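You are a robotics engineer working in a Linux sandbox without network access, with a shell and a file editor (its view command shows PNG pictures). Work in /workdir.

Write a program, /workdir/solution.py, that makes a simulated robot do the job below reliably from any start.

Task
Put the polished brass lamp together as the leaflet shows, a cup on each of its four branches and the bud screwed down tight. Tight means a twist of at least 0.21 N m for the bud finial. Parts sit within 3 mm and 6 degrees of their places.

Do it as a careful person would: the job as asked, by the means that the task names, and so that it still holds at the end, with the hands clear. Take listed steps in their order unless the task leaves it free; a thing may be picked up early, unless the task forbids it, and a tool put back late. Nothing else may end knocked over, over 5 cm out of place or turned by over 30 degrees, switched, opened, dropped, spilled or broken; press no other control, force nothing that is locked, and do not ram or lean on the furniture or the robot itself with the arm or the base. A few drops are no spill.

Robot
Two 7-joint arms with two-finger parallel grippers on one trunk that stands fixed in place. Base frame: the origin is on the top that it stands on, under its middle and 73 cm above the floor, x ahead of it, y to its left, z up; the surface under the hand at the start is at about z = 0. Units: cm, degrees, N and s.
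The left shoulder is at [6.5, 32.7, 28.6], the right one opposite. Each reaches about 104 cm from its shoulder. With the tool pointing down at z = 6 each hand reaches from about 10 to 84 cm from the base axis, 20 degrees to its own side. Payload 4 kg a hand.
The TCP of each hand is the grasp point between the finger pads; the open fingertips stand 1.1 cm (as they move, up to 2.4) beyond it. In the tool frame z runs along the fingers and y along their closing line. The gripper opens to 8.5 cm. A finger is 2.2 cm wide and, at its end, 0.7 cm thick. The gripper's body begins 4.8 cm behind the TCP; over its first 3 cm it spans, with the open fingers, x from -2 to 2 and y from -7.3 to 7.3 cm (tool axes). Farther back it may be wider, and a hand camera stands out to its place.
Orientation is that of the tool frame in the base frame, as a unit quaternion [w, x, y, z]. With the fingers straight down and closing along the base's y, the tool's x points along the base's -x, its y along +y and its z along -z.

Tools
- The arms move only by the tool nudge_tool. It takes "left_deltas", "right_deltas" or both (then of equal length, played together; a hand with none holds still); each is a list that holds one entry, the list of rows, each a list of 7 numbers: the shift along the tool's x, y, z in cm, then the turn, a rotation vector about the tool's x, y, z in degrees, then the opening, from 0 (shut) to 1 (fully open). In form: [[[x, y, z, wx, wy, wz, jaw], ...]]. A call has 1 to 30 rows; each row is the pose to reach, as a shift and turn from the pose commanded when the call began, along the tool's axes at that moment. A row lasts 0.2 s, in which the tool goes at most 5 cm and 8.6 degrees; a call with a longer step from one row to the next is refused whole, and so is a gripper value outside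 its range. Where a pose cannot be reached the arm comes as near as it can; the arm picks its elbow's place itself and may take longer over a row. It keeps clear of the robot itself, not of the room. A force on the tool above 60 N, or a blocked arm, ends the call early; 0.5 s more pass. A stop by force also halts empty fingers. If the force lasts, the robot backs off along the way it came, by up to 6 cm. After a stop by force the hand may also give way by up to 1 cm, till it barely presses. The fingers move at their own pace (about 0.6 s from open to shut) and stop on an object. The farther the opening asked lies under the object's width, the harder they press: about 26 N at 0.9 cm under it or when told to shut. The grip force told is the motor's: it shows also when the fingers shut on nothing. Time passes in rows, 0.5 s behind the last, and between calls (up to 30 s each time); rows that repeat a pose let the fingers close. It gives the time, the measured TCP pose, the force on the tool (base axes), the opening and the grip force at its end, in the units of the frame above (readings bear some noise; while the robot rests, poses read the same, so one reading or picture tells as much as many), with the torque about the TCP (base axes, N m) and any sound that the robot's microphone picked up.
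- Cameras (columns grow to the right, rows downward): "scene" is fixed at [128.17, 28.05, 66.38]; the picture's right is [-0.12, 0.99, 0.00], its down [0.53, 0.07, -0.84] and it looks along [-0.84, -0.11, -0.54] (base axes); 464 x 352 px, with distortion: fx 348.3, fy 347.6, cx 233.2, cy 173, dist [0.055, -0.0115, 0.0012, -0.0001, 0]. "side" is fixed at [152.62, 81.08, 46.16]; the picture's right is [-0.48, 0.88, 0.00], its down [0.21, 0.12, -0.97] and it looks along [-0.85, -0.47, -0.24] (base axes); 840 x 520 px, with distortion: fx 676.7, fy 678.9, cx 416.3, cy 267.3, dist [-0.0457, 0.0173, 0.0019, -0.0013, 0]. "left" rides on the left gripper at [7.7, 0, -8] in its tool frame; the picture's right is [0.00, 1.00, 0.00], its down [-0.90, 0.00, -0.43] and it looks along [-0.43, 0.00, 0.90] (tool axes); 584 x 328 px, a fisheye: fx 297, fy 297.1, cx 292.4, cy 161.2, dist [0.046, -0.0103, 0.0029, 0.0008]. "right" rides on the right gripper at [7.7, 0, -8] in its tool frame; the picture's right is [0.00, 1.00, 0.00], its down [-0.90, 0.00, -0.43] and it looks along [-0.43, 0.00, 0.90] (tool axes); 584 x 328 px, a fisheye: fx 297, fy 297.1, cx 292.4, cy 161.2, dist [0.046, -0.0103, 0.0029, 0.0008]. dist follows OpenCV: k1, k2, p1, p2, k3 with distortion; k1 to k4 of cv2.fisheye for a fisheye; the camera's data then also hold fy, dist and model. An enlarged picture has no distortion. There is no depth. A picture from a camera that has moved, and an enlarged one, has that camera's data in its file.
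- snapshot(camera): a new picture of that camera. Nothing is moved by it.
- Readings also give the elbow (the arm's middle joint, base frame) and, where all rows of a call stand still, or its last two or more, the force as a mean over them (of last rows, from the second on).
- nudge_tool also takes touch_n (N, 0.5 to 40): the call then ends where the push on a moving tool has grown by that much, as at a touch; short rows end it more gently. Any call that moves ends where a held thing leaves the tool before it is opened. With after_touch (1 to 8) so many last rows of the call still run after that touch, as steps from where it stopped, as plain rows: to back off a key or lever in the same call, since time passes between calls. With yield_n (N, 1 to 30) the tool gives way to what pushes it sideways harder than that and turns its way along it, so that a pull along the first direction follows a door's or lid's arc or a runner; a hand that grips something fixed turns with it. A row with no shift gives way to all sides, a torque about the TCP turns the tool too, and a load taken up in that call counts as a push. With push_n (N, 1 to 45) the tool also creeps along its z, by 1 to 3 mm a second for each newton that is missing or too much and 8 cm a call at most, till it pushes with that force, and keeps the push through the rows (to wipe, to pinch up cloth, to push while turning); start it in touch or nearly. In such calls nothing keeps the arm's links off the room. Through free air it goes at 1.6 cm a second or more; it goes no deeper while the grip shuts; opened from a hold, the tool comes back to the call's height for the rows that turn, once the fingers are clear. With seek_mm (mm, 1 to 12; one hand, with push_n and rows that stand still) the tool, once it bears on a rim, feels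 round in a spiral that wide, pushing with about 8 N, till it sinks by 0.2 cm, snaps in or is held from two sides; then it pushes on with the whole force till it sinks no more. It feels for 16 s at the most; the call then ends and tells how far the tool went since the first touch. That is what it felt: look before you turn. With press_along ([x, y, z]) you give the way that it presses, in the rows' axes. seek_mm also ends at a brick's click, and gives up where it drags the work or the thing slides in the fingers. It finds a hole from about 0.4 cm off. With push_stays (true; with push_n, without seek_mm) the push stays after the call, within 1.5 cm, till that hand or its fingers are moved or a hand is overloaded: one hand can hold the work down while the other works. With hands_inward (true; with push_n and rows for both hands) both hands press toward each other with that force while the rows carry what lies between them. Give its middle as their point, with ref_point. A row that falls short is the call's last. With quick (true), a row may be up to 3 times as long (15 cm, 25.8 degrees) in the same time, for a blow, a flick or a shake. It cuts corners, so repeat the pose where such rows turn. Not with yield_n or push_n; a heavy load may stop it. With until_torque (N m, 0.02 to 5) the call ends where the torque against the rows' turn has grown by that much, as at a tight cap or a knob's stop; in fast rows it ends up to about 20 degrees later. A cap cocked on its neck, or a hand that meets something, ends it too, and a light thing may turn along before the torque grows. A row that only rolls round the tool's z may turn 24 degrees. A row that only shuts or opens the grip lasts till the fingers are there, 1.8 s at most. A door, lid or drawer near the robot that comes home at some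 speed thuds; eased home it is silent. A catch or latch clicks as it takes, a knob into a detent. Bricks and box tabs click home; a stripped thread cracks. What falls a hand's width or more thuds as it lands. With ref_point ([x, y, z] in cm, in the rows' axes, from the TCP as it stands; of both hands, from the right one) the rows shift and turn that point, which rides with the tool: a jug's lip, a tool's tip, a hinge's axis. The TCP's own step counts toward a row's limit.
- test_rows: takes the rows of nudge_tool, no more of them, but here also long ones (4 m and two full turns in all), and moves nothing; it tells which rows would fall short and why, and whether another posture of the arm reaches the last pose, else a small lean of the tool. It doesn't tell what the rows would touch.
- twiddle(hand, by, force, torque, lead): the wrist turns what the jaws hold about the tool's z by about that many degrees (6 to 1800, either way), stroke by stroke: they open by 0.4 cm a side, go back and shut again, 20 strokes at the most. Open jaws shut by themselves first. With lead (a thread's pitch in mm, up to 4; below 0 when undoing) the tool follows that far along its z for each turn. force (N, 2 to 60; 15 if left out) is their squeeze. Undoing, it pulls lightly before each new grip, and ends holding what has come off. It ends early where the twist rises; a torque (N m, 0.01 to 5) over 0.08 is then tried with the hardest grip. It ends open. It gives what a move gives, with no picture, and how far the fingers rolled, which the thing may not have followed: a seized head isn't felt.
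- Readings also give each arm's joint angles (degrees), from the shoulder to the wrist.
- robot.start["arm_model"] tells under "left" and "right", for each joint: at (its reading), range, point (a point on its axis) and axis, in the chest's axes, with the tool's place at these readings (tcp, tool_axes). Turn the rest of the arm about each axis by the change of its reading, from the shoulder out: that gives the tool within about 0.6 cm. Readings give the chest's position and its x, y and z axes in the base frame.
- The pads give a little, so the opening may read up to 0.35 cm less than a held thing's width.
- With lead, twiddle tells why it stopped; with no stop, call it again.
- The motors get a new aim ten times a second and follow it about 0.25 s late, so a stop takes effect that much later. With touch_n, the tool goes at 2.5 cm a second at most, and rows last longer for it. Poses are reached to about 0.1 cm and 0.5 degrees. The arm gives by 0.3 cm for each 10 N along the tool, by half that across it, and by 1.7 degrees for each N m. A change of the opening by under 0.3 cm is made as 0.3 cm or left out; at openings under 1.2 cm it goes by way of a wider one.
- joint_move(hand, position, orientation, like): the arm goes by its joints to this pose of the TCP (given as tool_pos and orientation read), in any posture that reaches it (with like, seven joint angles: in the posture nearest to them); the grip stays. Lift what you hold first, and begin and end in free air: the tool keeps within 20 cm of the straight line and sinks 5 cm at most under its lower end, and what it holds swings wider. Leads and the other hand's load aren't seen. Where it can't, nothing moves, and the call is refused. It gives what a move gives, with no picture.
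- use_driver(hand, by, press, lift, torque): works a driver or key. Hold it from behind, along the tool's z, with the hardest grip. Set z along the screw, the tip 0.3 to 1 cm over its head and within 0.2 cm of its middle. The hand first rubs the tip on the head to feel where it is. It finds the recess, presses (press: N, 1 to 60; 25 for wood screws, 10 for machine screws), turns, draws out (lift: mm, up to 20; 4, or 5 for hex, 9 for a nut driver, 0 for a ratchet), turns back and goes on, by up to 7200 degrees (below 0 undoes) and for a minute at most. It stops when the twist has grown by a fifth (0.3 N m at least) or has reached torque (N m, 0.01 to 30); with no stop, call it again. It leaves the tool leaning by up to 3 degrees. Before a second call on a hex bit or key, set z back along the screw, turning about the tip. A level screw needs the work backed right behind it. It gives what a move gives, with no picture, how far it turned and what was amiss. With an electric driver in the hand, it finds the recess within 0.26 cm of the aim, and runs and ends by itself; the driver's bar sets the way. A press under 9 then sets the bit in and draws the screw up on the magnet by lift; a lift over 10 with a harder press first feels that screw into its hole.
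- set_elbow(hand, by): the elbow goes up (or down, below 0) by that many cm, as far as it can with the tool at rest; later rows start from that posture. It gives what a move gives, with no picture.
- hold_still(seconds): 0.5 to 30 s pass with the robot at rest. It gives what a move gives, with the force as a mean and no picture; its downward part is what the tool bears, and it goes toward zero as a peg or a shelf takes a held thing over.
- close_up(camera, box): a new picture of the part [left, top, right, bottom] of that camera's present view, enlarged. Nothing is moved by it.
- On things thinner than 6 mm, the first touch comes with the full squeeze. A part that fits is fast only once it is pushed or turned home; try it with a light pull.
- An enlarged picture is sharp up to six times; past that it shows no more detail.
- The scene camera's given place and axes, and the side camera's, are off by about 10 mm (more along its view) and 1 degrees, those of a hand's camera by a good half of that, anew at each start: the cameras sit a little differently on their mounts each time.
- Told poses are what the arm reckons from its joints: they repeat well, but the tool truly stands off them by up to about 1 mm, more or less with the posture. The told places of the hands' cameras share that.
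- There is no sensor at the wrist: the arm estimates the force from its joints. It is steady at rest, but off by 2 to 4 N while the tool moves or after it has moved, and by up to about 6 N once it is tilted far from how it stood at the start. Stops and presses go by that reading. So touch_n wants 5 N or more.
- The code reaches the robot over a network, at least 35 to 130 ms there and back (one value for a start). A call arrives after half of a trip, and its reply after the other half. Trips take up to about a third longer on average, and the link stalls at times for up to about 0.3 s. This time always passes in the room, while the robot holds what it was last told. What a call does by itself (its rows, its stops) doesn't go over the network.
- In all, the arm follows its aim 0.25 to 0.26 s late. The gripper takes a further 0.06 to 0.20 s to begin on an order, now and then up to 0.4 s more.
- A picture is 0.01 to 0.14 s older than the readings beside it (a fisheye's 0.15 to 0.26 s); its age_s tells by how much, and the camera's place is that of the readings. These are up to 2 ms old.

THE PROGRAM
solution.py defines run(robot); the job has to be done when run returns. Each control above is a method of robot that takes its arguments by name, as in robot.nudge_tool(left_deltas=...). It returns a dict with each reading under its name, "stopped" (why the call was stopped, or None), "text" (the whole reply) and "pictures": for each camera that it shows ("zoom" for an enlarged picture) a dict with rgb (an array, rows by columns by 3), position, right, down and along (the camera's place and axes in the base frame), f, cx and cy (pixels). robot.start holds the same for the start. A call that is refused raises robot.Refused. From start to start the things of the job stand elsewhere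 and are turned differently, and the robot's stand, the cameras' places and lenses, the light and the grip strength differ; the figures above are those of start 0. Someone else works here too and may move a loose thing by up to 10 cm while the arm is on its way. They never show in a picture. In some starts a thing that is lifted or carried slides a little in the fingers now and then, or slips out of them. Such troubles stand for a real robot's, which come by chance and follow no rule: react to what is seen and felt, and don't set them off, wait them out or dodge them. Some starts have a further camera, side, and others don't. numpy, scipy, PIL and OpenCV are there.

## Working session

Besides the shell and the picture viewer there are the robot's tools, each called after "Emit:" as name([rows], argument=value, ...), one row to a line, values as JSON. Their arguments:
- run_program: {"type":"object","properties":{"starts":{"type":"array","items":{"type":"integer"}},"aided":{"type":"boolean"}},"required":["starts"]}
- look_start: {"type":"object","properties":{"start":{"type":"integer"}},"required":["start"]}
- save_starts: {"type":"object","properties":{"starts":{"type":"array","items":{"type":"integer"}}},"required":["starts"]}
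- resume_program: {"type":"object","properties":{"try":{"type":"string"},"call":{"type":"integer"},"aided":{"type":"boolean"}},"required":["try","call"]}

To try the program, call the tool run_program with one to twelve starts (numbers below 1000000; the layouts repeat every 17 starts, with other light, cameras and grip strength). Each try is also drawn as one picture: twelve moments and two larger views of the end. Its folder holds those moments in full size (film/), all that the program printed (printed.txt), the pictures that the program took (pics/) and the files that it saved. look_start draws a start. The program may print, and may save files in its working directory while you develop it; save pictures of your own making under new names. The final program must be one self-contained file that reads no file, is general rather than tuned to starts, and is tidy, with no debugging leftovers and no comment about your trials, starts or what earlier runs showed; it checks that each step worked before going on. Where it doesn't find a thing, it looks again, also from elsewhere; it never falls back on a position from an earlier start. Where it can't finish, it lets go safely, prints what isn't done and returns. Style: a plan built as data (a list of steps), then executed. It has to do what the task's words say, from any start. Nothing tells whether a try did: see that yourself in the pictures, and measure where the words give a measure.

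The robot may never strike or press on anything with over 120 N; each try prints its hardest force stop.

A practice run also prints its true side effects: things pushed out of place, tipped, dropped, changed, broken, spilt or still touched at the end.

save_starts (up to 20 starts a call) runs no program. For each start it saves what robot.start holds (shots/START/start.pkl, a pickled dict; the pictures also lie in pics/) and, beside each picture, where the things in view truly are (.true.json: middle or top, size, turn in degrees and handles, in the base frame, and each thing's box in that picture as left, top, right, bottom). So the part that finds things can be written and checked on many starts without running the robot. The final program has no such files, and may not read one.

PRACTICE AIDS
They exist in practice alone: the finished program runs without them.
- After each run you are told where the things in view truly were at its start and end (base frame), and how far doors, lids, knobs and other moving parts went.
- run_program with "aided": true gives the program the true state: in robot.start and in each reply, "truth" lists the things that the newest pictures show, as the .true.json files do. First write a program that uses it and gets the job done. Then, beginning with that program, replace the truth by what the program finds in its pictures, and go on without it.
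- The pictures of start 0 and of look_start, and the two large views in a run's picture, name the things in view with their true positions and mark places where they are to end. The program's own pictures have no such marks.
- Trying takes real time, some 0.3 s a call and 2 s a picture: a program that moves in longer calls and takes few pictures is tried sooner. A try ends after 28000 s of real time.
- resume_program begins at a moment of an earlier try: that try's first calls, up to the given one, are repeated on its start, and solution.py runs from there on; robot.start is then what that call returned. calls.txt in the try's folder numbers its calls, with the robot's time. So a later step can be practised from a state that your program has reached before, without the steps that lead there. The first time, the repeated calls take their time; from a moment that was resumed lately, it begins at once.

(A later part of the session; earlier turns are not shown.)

```bash
cd /workdir; python3 - <<'E'
import pickle, json, numpy as np
s=pickle.load(open('shots/0/start.pkl','rb'))
for k,v in s.items():
    if k=='pictures':
        for c,p in v.items(): print(c,{a:(b.shape if hasattr(b,'shape') else b) for a,b in p.items()})
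    else: print(k,v)
for i in range(17):
    s=pickle.load(open(f'shots/{i}/start.pkl','rb'))
    print('----',i, list(s['pictures']), s['left_tool_pos'], s['right_tool_pos'], s.get('chest position'))
    t=json.load(open(f'shots/{i}/pics/000_scene.true.json'))
    for x in t['things']: print('  ',x['name'],x['centre'],x['size'],x['yaw'],x['tilt'],x['foot_top_z'], {k:v for k,v in x.items() if k not in ('name','centre','size','yaw','tilt','foot_top_z','box')} or '')
E
```

```text
stopped None
text clock: 0.0
left_tool_pos: [42.44, 33.97, 32.34]
left_orientation: [0.001, 0.0, 1.0, 0.0]
left_wrist_force: [0.0, 0.0, 0.0]
left_wrist_torque: [0.0, 0.0, 0.0]
left_grip_width: 8.53
left_grasp_force: 0.0
left_joint angles: [119.4, -40.9, 76.5, 96.5, 39.6, 93.7, 136.1]
left_elbow: [20.19, 56.1, 60.82]
right_tool_pos: [45.58, -5.81, 26.07]
right_orientation: [-0.001, 0.001, 1.0, 0.001]
right_wrist_force: [0.0, 0.0, 0.0]
right_wrist_torque: [0.0, 0.0, 0.0]
right_grip_width: 8.53
right_grasp_force: 0.0
right_joint angles: [20.6, 27.3, -21.5, 81.6, 10.0, 73.1, 137.0]
right_elbow: [24.09, -26.8, 66.11]
chest position: [0.0, 0.01, 28.59]
chest axes: [[1.0, 0.0, 0.0], [0.0, 1.0, 0.0], [0.0, 0.0, 1.0]]
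clock 0.0
left_tool_pos [42.44, 33.97, 32.34]
left_orientation [0.001, 0.0, 1.0, 0.0]
left_wrist_force [0.0, 0.0, 0.0]
left_wrist_torque [0.0, 0.0, 0.0]
left_grip_width 8.53
left_grasp_force 0.0
left_joint angles [119.4, -40.9, 76.5, 96.5, 39.6, 93.7, 136.1]
left_elbow [20.19, 56.1, 60.82]
right_tool_pos [45.58, -5.81, 26.07]
right_orientation [-0.001, 0.001, 1.0, 0.001]
right_wrist_force [0.0, 0.0, 0.0]
right_wrist_torque [0.0, 0.0, 0.0]
right_grip_width 8.53
right_grasp_force 0.0
right_joint angles [20.6, 27.3, -21.5, 81.6, 10.0, 73.1, 137.0]
right_elbow [24.09, -26.8, 66.11]
chest position [0.0, 0.01, 28.59]
chest axes [[1.0, 0.0, 0.0], [0.0, 1.0, 0.0], [0.0, 0.0, 1.0]]
scene {'position': (3,), 'right': (3,), 'down': (3,), 'along': (3,), 'f': 348.3, 'cx': 233.2, 'cy': 173.0, 'fy': 347.6, 'dist': (5,), 'model': 'radial', 'age_s': 0.033, 'rgb': (352, 464, 3)}
right {'position': (3,), 'right': (3,), 'down': (3,), 'along': (3,), 'f': 297.0, 'cx': 292.4, 'cy': 161.2, 'fy': 297.1, 'dist': (4,), 'model': 'fisheye', 'age_s': 0.184, 'rgb': (328, 584, 3)}
left {'position': (3,), 'right': (3,), 'down': (3,), 'along': (3,), 'f': 297.0, 'cx': 292.4, 'cy': 161.2, 'fy': 297.1, 'dist': (4,), 'model': 'fisheye', 'age_s': 0.17, 'rgb': (328, 584, 3)}
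side {'position': (3,), 'right': (3,), 'down': (3,), 'along': (3,), 'f': 676.7, 'cx': 416.3, 'cy': 267.3, 'fy': 678.9, 'dist': (5,), 'model': 'radial', 'age_s': 0.021, 'rgb': (520, 840, 3)}
arm_model {'left': {'at': [119.37, -40.85, 76.52, 96.55, 39.64, 93.65, 136.13], 'range': [[-175.0, 175.0], [-126.0, 126.0], [-175.0, 175.0], [2.0, 145.0], [-175.0, 175.0], [-117.0, 117.0], [-175.0, 175.0]], 'point': [[6.0, 33.0, -12.83], [6.47, 32.74, 0.0], [13.77, 44.42, 15.92], [20.16, 56.07, 32.23], [34.8, 41.33, 34.0], [42.41, 33.99, 34.69], [42.42, 33.97, 17.95]], 'axis': [[0.0, 0.0, -1.0], [0.8715, -0.4904, 0.0], [0.3208, 0.5701, 0.7564], [0.5639, 0.5267, -0.6361], [0.7195, -0.6914, 0.0653], [0.6929, 0.7211, 0.0006], [0.0015, -0.0007, -1.0]], 'slides': [False, False, False, False, False, False, False], 'tcp': [42.44, 33.96, 3.74], 'tool_axes': [[-1.0, -0.0002, -0.0015], [-0.0002, 1.0, -0.0007], [0.0015, -0.0007, -1.0]]}, 'right': {'at': [20.62, 27.27, -21.53, 81.6, 10.02, 73.07, 136.98], 'range': [[-175.0, 175.0], [-126.0, 126.0], [-175.0, 175.0], [2.0, 145.0], [-175.0, 175.0], [-117.0, 117.0], [-175.0, 175.0]], 'point': [[6.0, -33.0, -12.83], [6.19, -33.5, 0.0], [15.44, -30.71, 18.7], [24.05, -26.83, 37.51], [38.25, -12.77, 31.54], [45.66, -5.86, 28.45], [45.62, -5.83, 11.7]], 'axis': [[0.0, 0.0, 1.0], [-0.3521, 0.936, 0.0], [-0.4288, -0.1613, -0.8889], [-0.6329, 0.7558, 0.1682], [-0.7004, -0.6514, 0.2918], [-0.6807, 0.7326, 0.0017], [0.0016, -0.0009, 1.0]], 'slides': [False, False, False, False, False, False, False], 'tcp': [45.6, -5.82, -2.5], 'tool_axes': [[-1.0, 0.0021, 0.0016], [0.0021, 1.0, 0.0009], [-0.0016, 0.0009, -1.0]]}}
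---- 0 ['scene', 'right', 'left', 'side'] [42.44, 33.97, 32.34] [45.58, -5.81, 26.07] [0.0, 0.01, 28.59]
   lamp foot [32.4, 10.4, 10.1] [13.6, 13.6, 20.2] -60.0 0 [0.0, 20.2] 
   stout lamp stem [40.2, 36.6, 2.8] [4.3, 4.3, 4.0] -137.0 0 [0.8, 4.8] 
   branch hub [46.6, 26.8, 1.9] [6.0, 6.0, 2.2] 115.0 0 [0.8, 3.0] 
   slim lamp stem [54.7, 24.0, 3.3] [2.6, 2.6, 5.0] 35.0 0 [0.8, 5.8] 
   crown dish [51.6, 43.2, 2.0] [8.6, 8.6, 2.4] 41.0 0 [0.8, 3.2] 
   lamp branch [4.6, -12.8, 2.7] [8.7, 1.8, 5.2] -135.0 11 [-0.8, 6.1] 
   lamp branch [17.9, -22.5, 1.2] [8.7, 1.8, 5.2] -157.0 83 [-0.3, 2.8] 
   lamp branch [18.4, -12.0, 2.7] [8.7, 1.8, 5.2] -77.0 11 [-0.8, 6.1] 
   lamp branch [25.7, -7.9, 1.3] [8.7, 1.8, 5.2] 125.0 85 [-0.2, 2.8] 
   wick cup [53.3, 31.4, 2.2] [4.4, 4.2, 2.8] 41.0 0 [0.8, 3.6] 
   wick cup [59.3, 36.6, 2.2] [4.4, 4.2, 2.8] 41.0 0 [0.8, 3.6] 
   wick cup [61.8, 20.1, 1.4] [4.4, 4.2, 2.8] -133.0 0 [0.0, 2.8] 
   wick cup [67.1, 32.7, 2.2] [4.4, 4.2, 2.8] 55.0 0 [0.8, 3.6] 
   bud finial [48.8, 35.5, 2.0] [3.1, 3.1, 5.2] 77.0 106 [-0.5, 4.5] 
   lamp parts board [52.0, 32.2, 0.4] [26.0, 28.0, 0.8] 41.0 0 [0.0, 0.8] 
   brass lamp leaflet [36.8, 57.4, 13.3] [42.0, 19.3, 26.5] 47.0 0 [0.0, 26.5] 
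---- 1 ['scene', 'right', 'left', 'side'] [54.06, 5.16, 35.52] [51.26, -31.13, 25.06] [0.0, -0.01, 28.57]
   lamp foot [25.2, 3.5, 10.1] [13.6, 13.6, 20.2] -175.0 0 [0.0, 20.2] 
   stout lamp stem [40.3, -18.4, 2.8] [4.3, 4.3, 4.0] -92.0 0 [0.8, 4.8] 
   branch hub [28.8, -17.3, 1.9] [6.0, 6.0, 2.2] -76.0 0 [0.8, 3.0] 
   slim lamp stem [36.1, -26.0, 3.3] [2.6, 2.6, 5.0] 31.0 0 [0.8, 5.8] 
   crown dish [38.8, -34.3, 2.0] [8.6, 8.6, 2.4] -92.0 0 [0.8, 3.2] 
   lamp branch [15.1, 42.1, 1.1] [8.7, 1.8, 5.2] -16.0 90 [-0.5, 2.7] 
   lamp branch [33.4, 41.4, 1.2] [8.7, 1.8, 5.2] 162.0 94 [-0.7, 3.1] 
   lamp branch [16.9, 16.0, 1.2] [8.7, 1.8, 5.2] 39.0 98 [-0.8, 3.3] 
   lamp branch [32.6, 17.9, 2.7] [8.7, 1.8, 5.2] -94.0 12 [-0.8, 6.1] 
   wick cup [29.2, -25.4, 2.2] [4.4, 4.2, 2.8] -54.0 0 [0.8, 3.6] 
   wick cup [28.8, -35.5, 2.2] [4.4, 4.2, 2.8] -92.0 0 [0.8, 3.6] 
   wick cup [14.1, -28.9, 1.7] [4.4, 4.2, 2.8] -90.0 63 [-0.8, 4.2] 
   wick cup [20.8, -35.3, 2.2] [4.4, 4.2, 2.8] -92.0 0 [0.8, 3.6] 
   bud finial [42.6, -27.5, 2.0] [3.1, 3.1, 5.2] -88.0 106 [-0.5, 4.5] 
   brass lamp leaflet [57.6, -21.9, 13.3] [42.0, 19.3, 26.5] -93.0 0 [0.0, 26.5] 
   lamp parts board [30.5, -27.1, 0.4] [26.0, 28.0, 0.8] -92.0 0 [0.0, 0.8] 
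---- 2 ['scene', 'right', 'left', 'side'] [44.84, 50.68, 30.12] [37.62, -0.41, 27.73] [-0.01, -0.0, 28.59]
   lamp foot [34.8, 15.2, 10.1] [13.6, 13.6, 20.2] -175.0 0 [0.0, 20.2] 
   stout lamp stem [45.3, 39.6, 2.8] [4.3, 4.3, 4.0] -85.0 0 [0.8, 4.8] 
   branch hub [47.6, 26.9, 1.9] [6.0, 6.0, 2.2] -98.0 0 [0.8, 3.0] 
   slim lamp stem [69.6, 23.5, 1.2] [2.6, 2.6, 5.0] -137.0 88 [-0.6, 2.9] 
   crown dish [52.1, 47.6, 2.0] [8.6, 8.6, 2.4] -76.0 0 [0.8, 3.2] 
   lamp branch [13.8, -23.6, 1.5] [8.7, 1.8, 5.2] -161.0 90 [0.3, 2.7] 
   lamp branch [44.8, -1.8, 0.7] [8.7, 1.8, 5.2] -136.0 90 [-0.5, 1.9] 
   lamp branch [11.3, -3.2, 1.1] [8.7, 1.8, 5.2] 86.0 90 [0.0, 2.1] 
   lamp branch [16.9, -17.1, 1.5] [8.7, 1.8, 5.2] 77.0 90 [0.3, 2.7] 
   wick cup [54.6, 33.1, 2.2] [4.4, 4.2, 2.8] 165.0 0 [0.8, 3.6] 
   wick cup [59.8, 37.1, 2.2] [4.4, 4.2, 2.8] 45.0 0 [0.8, 3.6] 
   wick cup [58.1, 15.2, 1.7] [4.4, 4.2, 2.8] 103.0 62 [-1.4, 4.7] 
   wick cup [63.4, 31.5, 2.2] [4.4, 4.2, 2.8] -76.0 0 [0.8, 3.6] 
   bud finial [59.6, 26.4, 2.0] [3.1, 3.1, 5.2] -42.0 106 [-0.5, 4.5] 
   brass lamp leaflet [36.6, 57.0, 13.3] [42.0, 19.3, 26.5] 46.0 0 [0.0, 26.5] 
   lamp parts board [52.7, 32.2, 0.4] [26.0, 28.0, 0.8] 45.0 0 [0.0, 0.8] 
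---- 3 ['scene', 'right', 'left', 'side'] [45.9, 48.63, 32.71] [53.6, -9.14, 27.11] [0.01, -0.0, 28.57]
   lamp foot [31.8, 14.2, 10.1] [13.6, 13.6, 20.2] -89.0 0 [0.0, 20.2] 
   stout lamp stem [38.2, 37.3, 2.8] [4.3, 4.3, 4.0] -111.0 0 [0.8, 4.8] 
   branch hub [43.1, 28.5, 1.9] [6.0, 6.0, 2.2] 50.0 0 [0.8, 3.0] 
   slim lamp stem [57.0, 17.8, 3.3] [2.6, 2.6, 5.0] 82.0 0 [0.8, 5.8] 
   crown dish [53.6, 45.5, 2.0] [8.6, 8.6, 2.4] 138.0 0 [0.8, 3.2] 
   lamp branch [9.8, -20.5, 2.1] [8.7, 1.8, 5.2] -143.0 19 [-1.7, 6.0] 
   lamp branch [17.0, -22.5, 1.2] [8.7, 1.8, 5.2] 7.0 90 [0.3, 2.1] 
   lamp branch [14.1, 4.0, 0.7] [8.7, 1.8, 5.2] -38.0 90 [-0.5, 1.9] 
   lamp branch [30.2, -10.3, 1.2] [8.7, 1.8, 5.2] 25.0 90 [0.3, 2.1] 
   wick cup [54.1, 31.5, 2.2] [4.4, 4.2, 2.8] 45.0 0 [0.8, 3.6] 
   wick cup [61.4, 38.7, 2.2] [4.4, 4.2, 2.8] -108.0 0 [0.8, 3.6] 
   wick cup [58.7, 25.2, 2.2] [4.4, 4.2, 2.8] -172.0 0 [0.8, 3.6] 
   wick cup [65.4, 31.5, 2.2] [4.4, 4.2, 2.8] 45.0 0 [0.8, 3.6] 
   bud finial [46.3, 35.7, 3.4] [3.1, 3.1, 5.2] 45.0 0 [0.8, 6.0] 
   brass lamp leaflet [33.5, 55.7, 13.3] [42.0, 19.3, 26.5] 46.0 0 [0.0, 26.5] 
   lamp parts board [52.7, 32.2, 0.4] [26.0, 28.0, 0.8] 45.0 0 [0.0, 0.8] 
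---- 4 ['scene', 'right', 'left', 'side'] [45.94, -2.44, 36.0] [46.91, -57.38, 28.39] [-0.01, -0.0, 28.57]
   lamp foot [28.2, -18.8, 10.1] [13.6, 13.6, 20.2] 161.0 0 [0.0, 20.2] 
   stout lamp stem [43.1, -35.8, 2.8] [4.3, 4.3, 4.0] 163.0 0 [0.8, 4.8] 
   branch hub [29.8, -34.3, 1.9] [6.0, 6.0, 2.2] -43.0 0 [0.8, 3.0] 
   slim lamp stem [16.7, -36.2, 3.3] [2.6, 2.6, 5.0] -174.0 0 [0.8, 5.8] 
   crown dish [39.0, -52.0, 2.0] [8.6, 8.6, 2.4] -90.0 0 [0.8, 3.2] 
   lamp branch [21.8, 7.9, 1.5] [8.7, 1.8, 5.2] -62.0 90 [0.3, 2.7] 
   lamp branch [30.8, 3.8, 2.5] [8.7, 1.8, 5.2] 82.0 2 [-0.3, 5.2] 
   lamp branch [22.1, 19.9, 1.2] [8.7, 1.8, 5.2] -133.0 90 [0.3, 2.1] 
   lamp branch [45.5, -14.7, 0.7] [8.7, 1.8, 5.2] -179.0 90 [-0.5, 1.9] 
   wick cup [29.0, -45.5, 2.2] [4.4, 4.2, 2.8] -90.0 0 [0.8, 3.6] 
   wick cup [29.0, -53.5, 2.2] [4.4, 4.2, 2.8] -90.0 0 [0.8, 3.6] 
   wick cup [21.0, -45.5, 2.2] [4.4, 4.2, 2.8] -90.0 0 [0.8, 3.6] 
   wick cup [20.1, -52.5, 2.2] [4.4, 4.2, 2.8] -169.0 0 [0.8, 3.6] 
   bud finial [22.2, -38.0, 2.0] [3.1, 3.1, 5.2] -104.0 106 [-0.5, 4.5] 
   brass lamp leaflet [59.0, -41.7, 13.3] [42.0, 19.3, 26.5] -95.0 0 [0.0, 26.5] 
   lamp parts board [30.5, -45.0, 0.4] [26.0, 28.0, 0.8] -90.0 0 [0.0, 0.8] 
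---- 5 ['scene', 'right', 'left', 'side'] [54.07, -5.5, 31.85] [40.37, -47.96, 35.73] [-0.01, -0.02, 28.57]
   lamp foot [20.9, -5.6, 10.1] [13.6, 13.6, 20.2] 163.0 0 [0.0, 20.2] 
   stout lamp stem [38.9, -24.4, 2.8] [4.3, 4.3, 4.0] -134.0 0 [0.8, 4.8] 
   branch hub [31.0, -26.0, 1.9] [6.0, 6.0, 2.2] -90.0 0 [0.8, 3.0] 
   slim lamp stem [12.6, -25.2, 1.2] [2.6, 2.6, 5.0] -85.0 88 [-0.6, 2.9] 
   crown dish [40.4, -46.0, 2.0] [8.6, 8.6, 2.4] 114.0 0 [0.8, 3.2] 
   lamp branch [20.8, 29.0, 2.7] [8.7, 1.8, 5.2] 144.0 11 [-0.8, 6.1] 
   lamp branch [34.5, 36.9, 1.1] [8.7, 1.8, 5.2] -110.0 90 [-0.5, 2.7] 
   lamp branch [11.9, 13.4, 0.9] [8.7, 1.8, 5.2] -41.0 95 [-0.7, 2.5] 
   lamp branch [22.4, 14.3, 3.3] [8.7, 1.8, 5.2] 177.0 1 [0.6, 6.0] 
   wick cup [29.0, -35.5, 2.2] [4.4, 4.2, 2.8] -90.0 0 [0.8, 3.6] 
   wick cup [26.7, -46.5, 2.2] [4.4, 4.2, 2.8] 87.0 0 [0.8, 3.6] 
   wick cup [19.8, -33.3, 2.2] [4.4, 4.2, 2.8] -29.0 0 [0.8, 3.6] 
   wick cup [18.0, -45.3, 2.2] [4.4, 4.2, 2.8] -176.0 0 [0.8, 3.6] 
   bud finial [48.7, -36.9, 1.2] [3.1, 3.1, 5.2] 16.0 106 [-1.5, 4.0] 
   brass lamp leaflet [59.9, -36.4, 13.3] [42.0, 19.3, 26.5] -90.0 0 [0.0, 26.5] 
   lamp parts board [30.5, -35.0, 0.4] [26.0, 28.0, 0.8] -90.0 0 [0.0, 0.8] 
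---- 6 ['scene', 'right', 'left', 'side'] [53.63, 8.91, 31.18] [44.85, -30.66, 25.0] [-0.01, -0.01, 28.56]
   lamp foot [19.8, 4.9, 10.1] [13.6, 13.6, 20.2] 175.0 0 [0.0, 20.2] 
   stout lamp stem [41.7, -19.1, 2.8] [4.3, 4.3, 4.0] 6.0 0 [0.8, 4.8] 
   branch hub [28.5, -16.9, 1.9] [6.0, 6.0, 2.2] -28.0 0 [0.8, 3.0] 
   slim lamp stem [17.6, -17.4, 3.3] [2.6, 2.6, 5.0] 158.0 0 [0.8, 5.8] 
   crown dish [37.2, -36.3, 2.0] [8.6, 8.6, 2.4] -84.0 0 [0.8, 3.2] 
   lamp branch [33.9, 37.3, 2.1] [8.7, 1.8, 5.2] -60.0 19 [-1.7, 6.0] 
   lamp branch [21.9, 35.0, 1.5] [8.7, 1.8, 5.2] 176.0 90 [0.3, 2.7] 
   lamp branch [18.5, 23.8, 1.5] [8.7, 1.8, 5.2] 144.0 90 [0.3, 2.7] 
   lamp branch [26.8, 45.2, 1.1] [8.7, 1.8, 5.2] 150.0 109 [-0.9, 3.1] 
   wick cup [28.3, -26.9, 2.2] [4.4, 4.2, 2.8] -88.0 0 [0.8, 3.6] 
   wick cup [28.5, -34.9, 2.2] [4.4, 4.2, 2.8] -88.0 0 [0.8, 3.6] 
   wick cup [20.3, -27.2, 2.2] [4.4, 4.2, 2.8] -88.0 0 [0.8, 3.6] 
   wick cup [20.6, -35.2, 2.2] [4.4, 4.2, 2.8] -88.0 0 [0.8, 3.6] 
   bud finial [36.8, -24.2, 3.4] [3.1, 3.1, 5.2] -88.0 0 [0.8, 6.0] 
   brass lamp leaflet [57.2, -24.9, 13.3] [42.0, 19.3, 26.5] -88.0 0 [0.0, 26.5] 
   lamp parts board [29.8, -26.4, 0.4] [26.0, 28.0, 0.8] -88.0 0 [0.0, 0.8] 
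---- 7 ['scene', 'right', 'left', 'side'] [46.0, 0.11, 35.94] [45.68, -61.08, 30.67] [-0.0, -0.0, 28.59]
   lamp foot [17.1, -1.1, 10.1] [13.6, 13.6, 20.2] 90.0 0 [0.0, 20.2] 
   stout lamp stem [16.2, -14.5, 2.4] [4.3, 4.3, 4.0] -122.0 17 [-0.4, 5.1] 
   branch hub [32.4, -16.3, 1.9] [6.0, 6.0, 2.2] -98.0 0 [0.8, 3.0] 
   slim lamp stem [23.0, -14.9, 3.3] [2.6, 2.6, 5.0] -98.0 0 [0.8, 5.8] 
   crown dish [41.0, -35.7, 2.0] [8.6, 8.6, 2.4] 93.0 0 [0.8, 3.2] 
   lamp branch [16.0, 35.1, 1.5] [8.7, 1.8, 5.2] 94.0 90 [0.3, 2.7] 
   lamp branch [17.6, 19.2, 1.5] [8.7, 1.8, 5.2] -105.0 90 [0.3, 2.7] 
   lamp branch [32.8, 17.8, 2.1] [8.7, 1.8, 5.2] -63.0 19 [-1.7, 6.0] 
   lamp branch [20.0, 51.0, 0.7] [8.7, 1.8, 5.2] -55.0 90 [-0.5, 1.9] 
   wick cup [31.2, -27.2, 2.2] [4.4, 4.2, 2.8] 16.0 0 [0.8, 3.6] 
   wick cup [27.8, -33.3, 2.2] [4.4, 4.2, 2.8] -98.0 0 [0.8, 3.6] 
   wick cup [18.1, -23.7, 2.2] [4.4, 4.2, 2.8] -33.0 0 [0.8, 3.6] 
   wick cup [16.7, -34.4, 2.2] [4.4, 4.2, 2.8] -46.0 0 [0.8, 3.6] 
   bud finial [42.0, -23.6, 2.0] [3.1, 3.1, 5.2] 155.0 106 [-0.5, 4.5] 
   brass lamp leaflet [59.3, -26.0, 13.3] [42.0, 19.3, 26.5] -85.0 0 [0.0, 26.5] 
---- 8 ['scene', 'right', 'left', 'side'] [45.95, -0.66, 35.92] [41.24, -60.74, 29.37] [0.01, 0.0, 28.58]
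   lamp foot [32.9, -19.7, 10.1] [13.6, 13.6, 20.2] 113.0 0 [0.0, 20.2] 
   stout lamp stem [40.0, -36.0, 2.8] [4.3, 4.3, 4.0] -90.0 0 [0.8, 4.8] 
   branch hub [31.0, -36.0, 1.9] [6.0, 6.0, 2.2] -90.0 0 [0.8, 3.0] 
   slim lamp stem [23.6, -37.3, 3.3] [2.6, 2.6, 5.0] 34.0 0 [0.8, 5.8] 
   crown dish [42.0, -53.6, 2.0] [8.6, 8.6, 2.4] 49.0 0 [0.8, 3.2] 
   lamp branch [15.6, 22.3, 1.2] [8.7, 1.8, 5.2] 25.0 86 [-0.3, 2.8] 
   lamp branch [32.2, 16.8, 2.1] [8.7, 1.8, 5.2] -65.0 19 [-1.7, 6.0] 
   lamp branch [16.3, 9.5, 1.5] [8.7, 1.8, 5.2] 70.0 90 [0.3, 2.7] 
   lamp branch [20.8, 1.3, 3.3] [8.7, 1.8, 5.2] 172.0 1 [0.6, 6.0] 
   wick cup [29.4, -43.3, 2.2] [4.4, 4.2, 2.8] -87.0 0 [0.8, 3.6] 
   wick cup [29.4, -56.7, 2.2] [4.4, 4.2, 2.8] 22.0 0 [0.8, 3.6] 
   wick cup [19.0, -50.0, 2.2] [4.4, 4.2, 2.8] 39.0 0 [0.8, 3.6] 
   wick cup [13.7, -34.3, 1.7] [4.4, 4.2, 2.8] -113.0 59 [-1.4, 4.8] 
   bud finial [43.3, -40.6, 2.0] [3.1, 3.1, 5.2] 67.0 106 [-0.5, 4.5] 
   brass lamp leaflet [60.2, -49.7, 13.3] [42.0, 19.3, 26.5] -92.0 0 [0.0, 26.5] 
   lamp parts board [30.5, -45.0, 0.4] [26.0, 28.0, 0.8] -90.0 0 [0.0, 0.8] 
---- 9 ['scene', 'right', 'left', 'side'] [45.62, 5.51, 26.3] [41.12, -35.57, 32.94] [0.01, -0.02, 28.57]
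   lamp foot [23.6, -0.2, 10.1] [13.6, 13.6, 20.2] 71.0 0 [0.0, 20.2] 
   stout lamp stem [42.7, -15.4, 2.8] [4.3, 4.3, 4.0] -102.0 0 [0.8, 4.8] 
   branch hub [34.3, -16.8, 1.9] [6.0, 6.0, 2.2] 58.0 0 [0.8, 3.0] 
   slim lamp stem [23.3, -20.9, 3.3] [2.6, 2.6, 5.0] -149.0 0 [0.8, 5.8] 
   crown dish [42.8, -35.9, 2.0] [8.6, 8.6, 2.4] -159.0 0 [0.8, 3.2] 
   lamp branch [16.5, 24.7, 1.2] [8.7, 1.8, 5.2] -87.0 104 [-0.3, 2.8] 
   lamp branch [18.2, 36.8, 1.2] [8.7, 1.8, 5.2] -107.0 90 [0.3, 2.1] 
   lamp branch [32.7, 16.2, 1.3] [8.7, 1.8, 5.2] 66.0 95 [-0.7, 3.2] 
   lamp branch [29.3, 41.1, 2.7] [8.7, 1.8, 5.2] 9.0 11 [-0.8, 6.1] 
   wick cup [14.9, -23.4, 1.7] [4.4, 4.2, 2.8] -28.0 62 [-1.4, 4.7] 
   wick cup [29.4, -34.3, 2.2] [4.4, 4.2, 2.8] -90.0 0 [0.8, 3.6] 
   wick cup [15.4, -14.5, 1.4] [4.4, 4.2, 2.8] 159.0 0 [0.0, 2.8] 
   wick cup [14.1, -31.0, 1.7] [4.4, 4.2, 2.8] 154.0 62 [-1.4, 4.7] 
   bud finial [43.6, -20.9, 2.0] [3.1, 3.1, 5.2] 94.0 106 [-0.5, 4.5] 
   brass lamp leaflet [60.2, -26.0, 13.3] [42.0, 19.3, 26.5] -92.0 0 [0.0, 26.5] 
   lamp parts board [30.9, -25.8, 0.4] [26.0, 28.0, 0.8] -90.0 0 [0.0, 0.8] 
---- 10 ['scene', 'right', 'left', 'side'] [54.27, -2.79, 28.36] [36.65, -55.7, 25.34] [-0.0, 0.01, 28.57]
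   lamp foot [32.1, -17.6, 10.1] [13.6, 13.6, 20.2] 108.0 0 [0.0, 20.2] 
   stout lamp stem [40.0, -36.0, 2.8] [4.3, 4.3, 4.0] -90.0 0 [0.8, 4.8] 
   branch hub [31.0, -36.0, 1.9] [6.0, 6.0, 2.2] -90.0 0 [0.8, 3.0] 
   slim lamp stem [40.3, -42.2, 3.3] [2.6, 2.6, 5.0] 77.0 0 [0.8, 5.8] 
   crown dish [42.7, -56.4, 2.0] [8.6, 8.6, 2.4] -99.0 0 [0.8, 3.2] 
   lamp branch [15.5, 21.4, 0.9] [8.7, 1.8, 5.2] 82.0 73 [-0.9, 2.8] 
   lamp branch [18.3, 15.5, 1.2] [8.7, 1.8, 5.2] -83.0 90 [0.3, 2.1] 
   lamp branch [26.7, 8.6, 3.3] [8.7, 1.8, 5.2] -172.0 1 [0.6, 6.0] 
   lamp branch [27.6, 2.4, 3.3] [8.7, 1.8, 5.2] -172.0 1 [0.6, 6.0] 
   wick cup [29.0, -45.5, 2.2] [4.4, 4.2, 2.8] -90.0 0 [0.8, 3.6] 
   wick cup [29.0, -53.5, 2.2] [4.4, 4.2, 2.8] -90.0 0 [0.8, 3.6] 
   wick cup [14.0, -34.3, 1.7] [4.4, 4.2, 2.8] -149.0 62 [-1.4, 4.7] 
   wick cup [22.5, -45.9, 2.2] [4.4, 4.2, 2.8] 60.0 0 [0.8, 3.6] 
   bud finial [41.3, -47.7, 2.0] [3.1, 3.1, 5.2] -57.0 106 [-0.5, 4.5] 
   lamp parts board [30.5, -45.0, 0.4] [26.0, 28.0, 0.8] -90.0 0 [0.0, 0.8] 
   brass lamp leaflet [59.6, -45.5, 13.3] [42.0, 19.3, 26.5] -88.0 0 [0.0, 26.5] 
---- 11 ['scene', 'right', 'left', 'side'] [54.26, 2.89, 32.54] [34.84, -30.01, 35.21] [0.01, 0.01, 28.58]
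   lamp foot [19.3, 2.8, 10.1] [13.6, 13.6, 20.2] 110.0 0 [0.0, 20.2] 
   stout lamp stem [44.0, -16.1, 2.8] [4.3, 4.3, 4.0] -179.0 0 [0.8, 4.8] 
   branch hub [29.4, -15.9, 1.9] [6.0, 6.0, 2.2] 125.0 0 [0.8, 3.0] 
   slim lamp stem [13.5, -37.4, 1.2] [2.6, 2.6, 5.0] 89.0 88 [-0.6, 2.9] 
   crown dish [41.0, -34.7, 2.0] [8.6, 8.6, 2.4] -155.0 0 [0.8, 3.2] 
   lamp branch [18.8, 27.9, 1.2] [8.7, 1.8, 5.2] -131.0 90 [0.3, 2.1] 
   lamp branch [20.4, 41.6, 1.5] [8.7, 1.8, 5.2] 152.0 90 [0.3, 2.7] 
   lamp branch [20.7, 36.0, 2.7] [8.7, 1.8, 5.2] 146.0 11 [-0.8, 6.1] 
   lamp branch [36.2, 41.2, 1.1] [8.7, 1.8, 5.2] -123.0 90 [-0.5, 2.7] 
   wick cup [31.1, -27.7, 2.2] [4.4, 4.2, 2.8] -89.0 0 [0.8, 3.6] 
   wick cup [23.9, -36.5, 2.2] [4.4, 4.2, 2.8] -10.0 0 [0.8, 3.6] 
   wick cup [13.8, -18.8, 1.7] [4.4, 4.2, 2.8] 139.0 60 [-1.5, 4.8] 
   wick cup [21.5, -27.2, 2.2] [4.4, 4.2, 2.8] -26.0 0 [0.8, 3.6] 
   bud finial [37.5, -23.0, 3.4] [3.1, 3.1, 5.2] -90.0 0 [0.8, 6.0] 
   lamp parts board [30.5, -25.0, 0.4] [26.0, 28.0, 0.8] -90.0 0 [0.0, 0.8] 
   brass lamp leaflet [60.3, -23.0, 13.3] [42.0, 19.3, 26.5] -93.0 0 [0.0, 26.5] 
---- 12 ['scene', 'right', 'left', 'side'] [42.72, 33.62, 27.06] [45.16, -8.56, 33.47] [-0.01, -0.01, 28.58]
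   lamp foot [34.3, 9.8, 10.1] [13.6, 13.6, 20.2] 26.0 0 [0.0, 20.2] 
   stout lamp stem [37.4, 36.2, 2.8] [4.3, 4.3, 4.0] -143.0 0 [0.8, 4.8] 
   branch hub [46.0, 26.3, 1.9] [6.0, 6.0, 2.2] 46.0 0 [0.8, 3.0] 
   slim lamp stem [68.0, 20.9, 1.2] [2.6, 2.6, 5.0] 42.0 88 [-0.6, 2.9] 
   crown dish [53.3, 46.2, 2.0] [8.6, 8.6, 2.4] 67.0 0 [0.8, 3.2] 
   lamp branch [5.5, -9.3, 1.1] [8.7, 1.8, 5.2] -131.0 108 [-0.9, 3.1] 
   lamp branch [17.3, -22.2, 1.5] [8.7, 1.8, 5.2] -116.0 90 [0.3, 2.6] 
   lamp branch [41.4, -14.6, 0.7] [8.7, 1.8, 5.2] 97.0 90 [-0.5, 1.9] 
   lamp branch [16.7, 0.8, 1.4] [8.7, 1.8, 5.2] -109.0 106 [-1.1, 3.9] 
   wick cup [57.7, 30.2, 2.2] [4.4, 4.2, 2.8] 107.0 0 [0.8, 3.6] 
   wick cup [60.9, 36.2, 2.2] [4.4, 4.2, 2.8] 47.0 0 [0.8, 3.6] 
   wick cup [60.9, 17.8, 1.7] [4.4, 4.2, 2.8] 45.0 63 [-0.8, 4.2] 
   wick cup [71.8, 29.2, 1.7] [4.4, 4.2, 2.8] -148.0 63 [-1.6, 5.0] 
   bud finial [44.5, 39.8, 2.0] [3.1, 3.1, 5.2] 166.0 106 [-0.5, 4.5] 
   lamp parts board [52.6, 32.4, 0.4] [26.0, 28.0, 0.8] 46.0 0 [0.0, 0.8] 
   brass lamp leaflet [37.6, 58.4, 13.3] [42.0, 19.3, 26.5] 45.0 0 [0.0, 26.5] 
---- 13 ['scene', 'right', 'left', 'side'] [54.23, 47.47, 27.76] [37.6, -0.56, 25.62] [0.01, 0.02, 28.59]
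   lamp foot [37.2, 5.5, 10.1] [13.6, 13.6, 20.2] -126.0 0 [0.0, 20.2] 
   stout lamp stem [34.1, 33.0, 2.8] [4.3, 4.3, 4.0] -59.0 0 [0.8, 4.8] 
   branch hub [39.5, 28.0, 1.9] [6.0, 6.0, 2.2] 43.0 0 [0.8, 3.0] 
   slim lamp stem [43.9, 22.6, 3.3] [2.6, 2.6, 5.0] -35.0 0 [0.8, 5.8] 
   crown dish [45.0, 47.9, 2.0] [8.6, 8.6, 2.4] -163.0 0 [0.8, 3.2] 
   lamp branch [-11.5, -6.6, 0.7] [8.7, 1.8, 5.2] 38.0 90 [-0.5, 1.9] 
   lamp branch [2.7, -22.0, 1.1] [8.7, 1.8, 5.2] 28.0 90 [-0.5, 2.7] 
   lamp branch [25.6, -4.5, 1.2] [8.7, 1.8, 5.2] 179.0 93 [-0.7, 3.0] 
   lamp branch [12.7, 2.6, 1.2] [8.7, 1.8, 5.2] 28.0 80 [-0.5, 2.8] 
   wick cup [47.8, 33.0, 2.2] [4.4, 4.2, 2.8] 43.0 0 [0.8, 3.6] 
   wick cup [53.7, 38.4, 2.2] [4.4, 4.2, 2.8] 43.0 0 [0.8, 3.6] 
   wick cup [50.2, 24.0, 2.2] [4.4, 4.2, 2.8] -135.0 0 [0.8, 3.6] 
   wick cup [61.1, 24.8, 1.7] [4.4, 4.2, 2.8] -11.0 60 [-1.5, 4.8] 
   bud finial [38.3, 39.1, 2.0] [3.1, 3.1, 5.2] 123.0 106 [-0.5, 4.5] 
   lamp parts board [46.4, 33.7, 0.4] [26.0, 28.0, 0.8] 43.0 0 [0.0, 0.8] 
   brass lamp leaflet [29.5, 56.6, 13.3] [42.0, 19.3, 26.5] 45.0 0 [0.0, 26.5] 
---- 14 ['scene', 'right', 'left', 'side'] [45.32, 44.11, 26.49] [37.45, 3.63, 28.46] [0.0, 0.0, 28.58]
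   lamp foot [25.1, 12.6, 10.1] [13.6, 13.6, 20.2] 17.0 0 [0.0, 20.2] 
   stout lamp stem [34.5, 37.0, 2.8] [4.3, 4.3, 4.0] 27.0 0 [0.8, 4.8] 
   branch hub [38.6, 28.9, 1.9] [6.0, 6.0, 2.2] 27.0 0 [0.8, 3.0] 
   slim lamp stem [42.9, 23.9, 3.3] [2.6, 2.6, 5.0] 106.0 0 [0.8, 5.8] 
   crown dish [49.3, 43.3, 2.0] [8.6, 8.6, 2.4] 27.0 0 [0.8, 3.2] 
   lamp branch [-0.9, -15.7, 2.2] [8.7, 1.8, 5.2] 71.0 66 [-0.5, 4.9] 
   lamp branch [19.2, -12.8, 1.2] [8.7, 1.8, 5.2] -8.0 90 [0.3, 2.1] 
   lamp branch [3.2, -20.4, 2.1] [8.7, 1.8, 5.2] -116.0 19 [-1.7, 6.0] 
   lamp branch [20.4, -8.6, 1.5] [8.7, 1.8, 5.2] 20.0 90 [0.3, 2.7] 
   wick cup [46.5, 32.0, 2.2] [4.4, 4.2, 2.8] 130.0 0 [0.8, 3.6] 
   wick cup [55.1, 35.1, 2.2] [4.4, 4.2, 2.8] 27.0 0 [0.8, 3.6] 
   wick cup [49.0, 25.0, 2.2] [4.4, 4.2, 2.8] -160.0 0 [0.8, 3.6] 
   wick cup [59.0, 25.4, 2.2] [4.4, 4.2, 2.8] -146.0 0 [0.8, 3.6] 
   bud finial [42.3, 40.4, 2.0] [3.1, 3.1, 5.2] 46.0 106 [-0.5, 4.5] 
   brass lamp leaflet [28.3, 56.4, 13.3] [42.0, 19.3, 26.5] 47.0 0 [0.0, 26.5] 
   lamp parts board [46.9, 32.6, 0.4] [26.0, 28.0, 0.8] 27.0 0 [0.0, 0.8] 
---- 15 ['scene', 'right', 'left', 'side'] [54.19, 4.34, 32.64] [43.72, -32.32, 26.89] [-0.01, -0.01, 28.56]
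   lamp foot [19.5, 3.8, 10.1] [13.6, 13.6, 20.2] -27.0 0 [0.0, 20.2] 
   stout lamp stem [41.8, -18.7, 2.8] [4.3, 4.3, 4.0] -101.0 0 [0.8, 4.8] 
   branch hub [25.8, -16.7, 1.9] [6.0, 6.0, 2.2] -94.0 0 [0.8, 3.0] 
   slim lamp stem [21.7, -28.0, 3.3] [2.6, 2.6, 5.0] -62.0 0 [0.8, 5.8] 
   crown dish [40.8, -35.4, 2.0] [8.6, 8.6, 2.4] 178.0 0 [0.8, 3.2] 
   lamp branch [22.5, 42.1, 1.3] [8.7, 1.8, 5.2] -90.0 84 [-0.1, 2.8] 
   lamp branch [34.5, 40.6, 2.1] [8.7, 1.8, 5.2] 2.0 19 [-1.7, 6.0] 
   lamp branch [32.8, 22.3, 2.5] [8.7, 1.8, 5.2] -168.0 3 [-0.4, 5.3] 
   lamp branch [17.5, 21.7, 1.5] [8.7, 1.8, 5.2] -18.0 91 [0.2, 2.8] 
   wick cup [29.2, -26.0, 2.2] [4.4, 4.2, 2.8] -101.0 0 [0.8, 3.6] 
   wick cup [27.1, -35.9, 2.2] [4.4, 4.2, 2.8] 146.0 0 [0.8, 3.6] 
   wick cup [15.0, -18.7, 1.7] [4.4, 4.2, 2.8] -124.0 63 [-1.6, 5.0] 
   wick cup [13.7, -31.3, 1.7] [4.4, 4.2, 2.8] -55.0 62 [-1.4, 4.7] 
   bud finial [44.6, -24.3, 2.0] [3.1, 3.1, 5.2] 30.0 106 [-0.5, 4.5] 
   brass lamp leaflet [60.0, -31.5, 13.3] [42.0, 19.3, 26.5] -93.0 0 [0.0, 26.5] 
   lamp parts board [30.8, -25.8, 0.4] [26.0, 28.0, 0.8] -101.0 0 [0.0, 0.8] 
---- 16 ['scene', 'right', 'left', 'side'] [45.96, -1.08, 36.0] [43.03, -61.71, 31.28] [0.0, -0.0, 28.57]
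   lamp foot [17.9, -5.7, 10.1] [13.6, 13.6, 20.2] -147.0 0 [0.0, 20.2] 
   stout lamp stem [41.3, -30.5, 2.8] [4.3, 4.3, 4.0] 50.0 0 [0.8, 4.8] 
   branch hub [31.0, -24.9, 1.9] [6.0, 6.0, 2.2] -91.0 0 [0.8, 3.0] 
   slim lamp stem [17.9, -28.3, 3.3] [2.6, 2.6, 5.0] -35.0 0 [0.8, 5.8] 
   crown dish [38.6, -41.0, 2.0] [8.6, 8.6, 2.4] -91.0 0 [0.8, 3.2] 
   lamp branch [16.4, 24.9, 1.2] [8.7, 1.8, 5.2] -126.0 90 [0.3, 2.1] 
   lamp branch [31.0, 31.1, 2.7] [8.7, 1.8, 5.2] 76.0 11 [-0.8, 6.1] 
   lamp branch [32.4, 21.0, 2.5] [8.7, 1.8, 5.2] 132.0 2 [-0.3, 5.2] 
   lamp branch [44.3, 1.0, 0.7] [8.7, 1.8, 5.2] 152.0 90 [-0.5, 1.9] 
   wick cup [28.8, -34.3, 2.2] [4.4, 4.2, 2.8] -91.0 0 [0.8, 3.6] 
   wick cup [28.6, -42.3, 2.2] [4.4, 4.2, 2.8] -91.0 0 [0.8, 3.6] 
   wick cup [18.9, -36.5, 2.2] [4.4, 4.2, 2.8] 152.0 0 [0.8, 3.6] 
   wick cup [17.6, -44.6, 2.2] [4.4, 4.2, 2.8] -177.0 0 [0.8, 3.6] 
   bud finial [33.8, -32.4, 2.0] [3.1, 3.1, 5.2] 131.0 106 [-0.5, 4.5] 
   brass lamp leaflet [61.0, -38.4, 13.3] [42.0, 19.3, 26.5] -90.0 0 [0.0, 26.5] 
   lamp parts board [30.3, -33.9, 0.4] [26.0, 28.0, 0.8] -91.0 0 [0.0, 0.8] 
```

```bash
cd /workdir; mkdir -p w; python3 - <<'E'
import cv2, numpy as np, pickle
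for part,(a,b) in enumerate([(0,6),(6,12),(12,17)]):
    ims=[]
    for i in range(a,b):
        s=pickle.load(open(f'shots/{i}/start.pkl','rb'))
        im=s['pictures']['side']['rgb'][:,:,::-1].copy()
        cv2.putText(im,str(i),(10,30),0,1,(0,255,255),2)
        ims.append(cv2.resize(im,(840,520)))
    while len(ims)<6: ims.append(np.zeros_like(ims[0]))
    cv2.imwrite(f'w/sides{part}.png',np.vstack([np.hstack(ims[k:k+2]) for k in (0,2,4)]))
E
```

```text
(no output)
```

View /workdir/w/sides0.png

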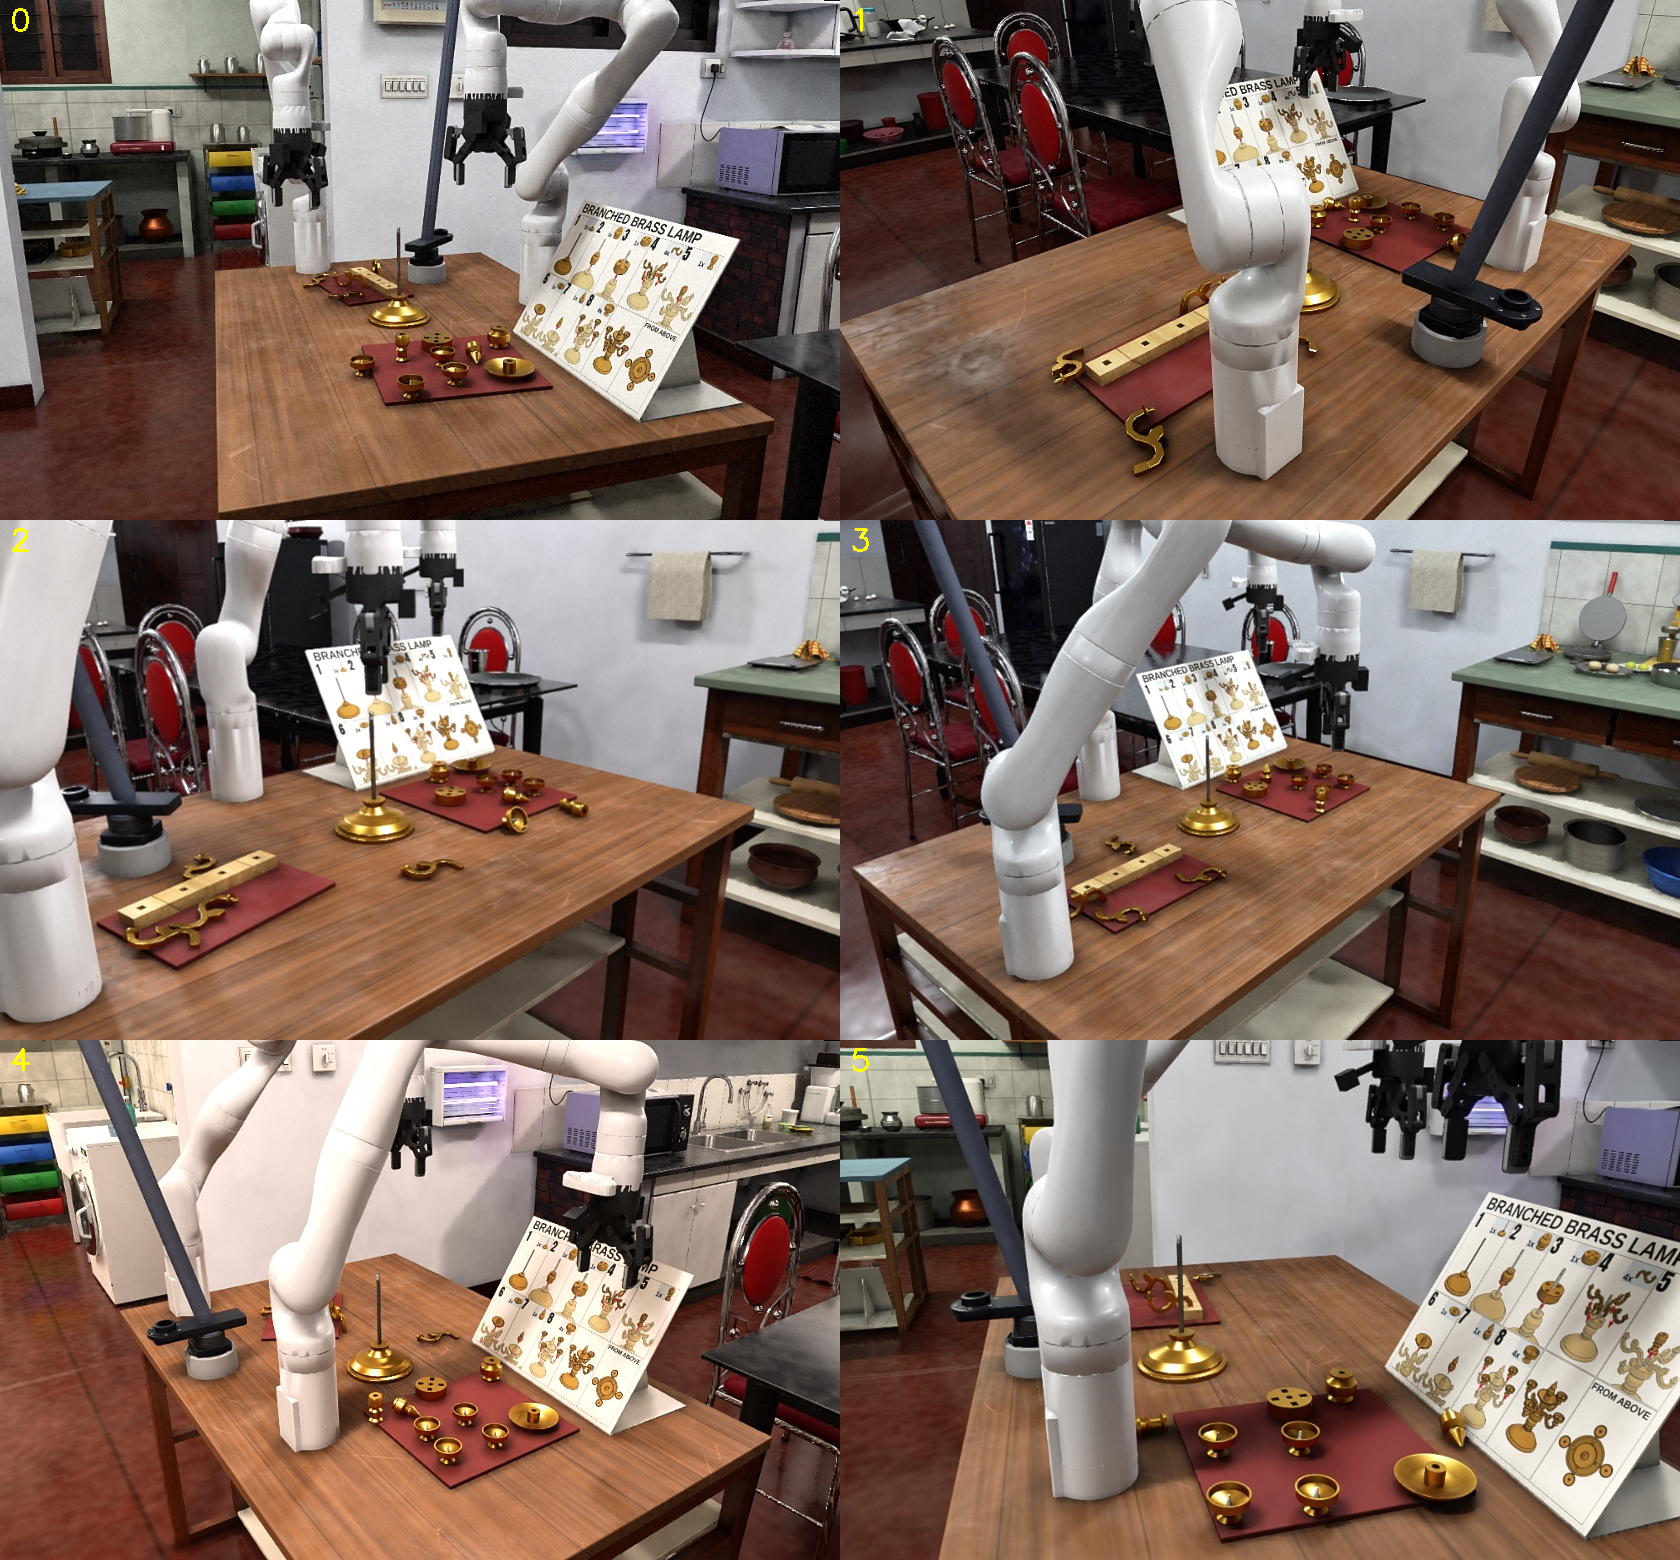

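```bash
cd /workdir; cat > solution.py <<'E'
def run(robot):
    r=robot.close_up(camera='side', box=[545,140,840,325])
    print(r['text']); print({k:(v.shape if hasattr(v,'shape') and v.ndim>1 else v) for k,v in r['pictures']['zoom'].items()})
    r=robot.close_up(camera='side', box=[545,280,840,470])
    r=robot.close_up(camera='side', box=[320,320,660,520])
    r=robot.close_up(camera='side', box=[250,180,450,350])
    r=robot.close_up(camera='right', box=[200,100,400,300])
    print(r['text']); print({k:(v.shape if hasattr(v,'shape') and v.ndim>1 else v) for k,v in r['pictures']['zoom'].items()})
    r=robot.snapshot(camera='right')
    print(r['text']); print(r.keys())
    print(robot.start.get('truth'))
    print([a for a in dir(robot) if not a.startswith('_')])
E
```

```text
(no output)
```

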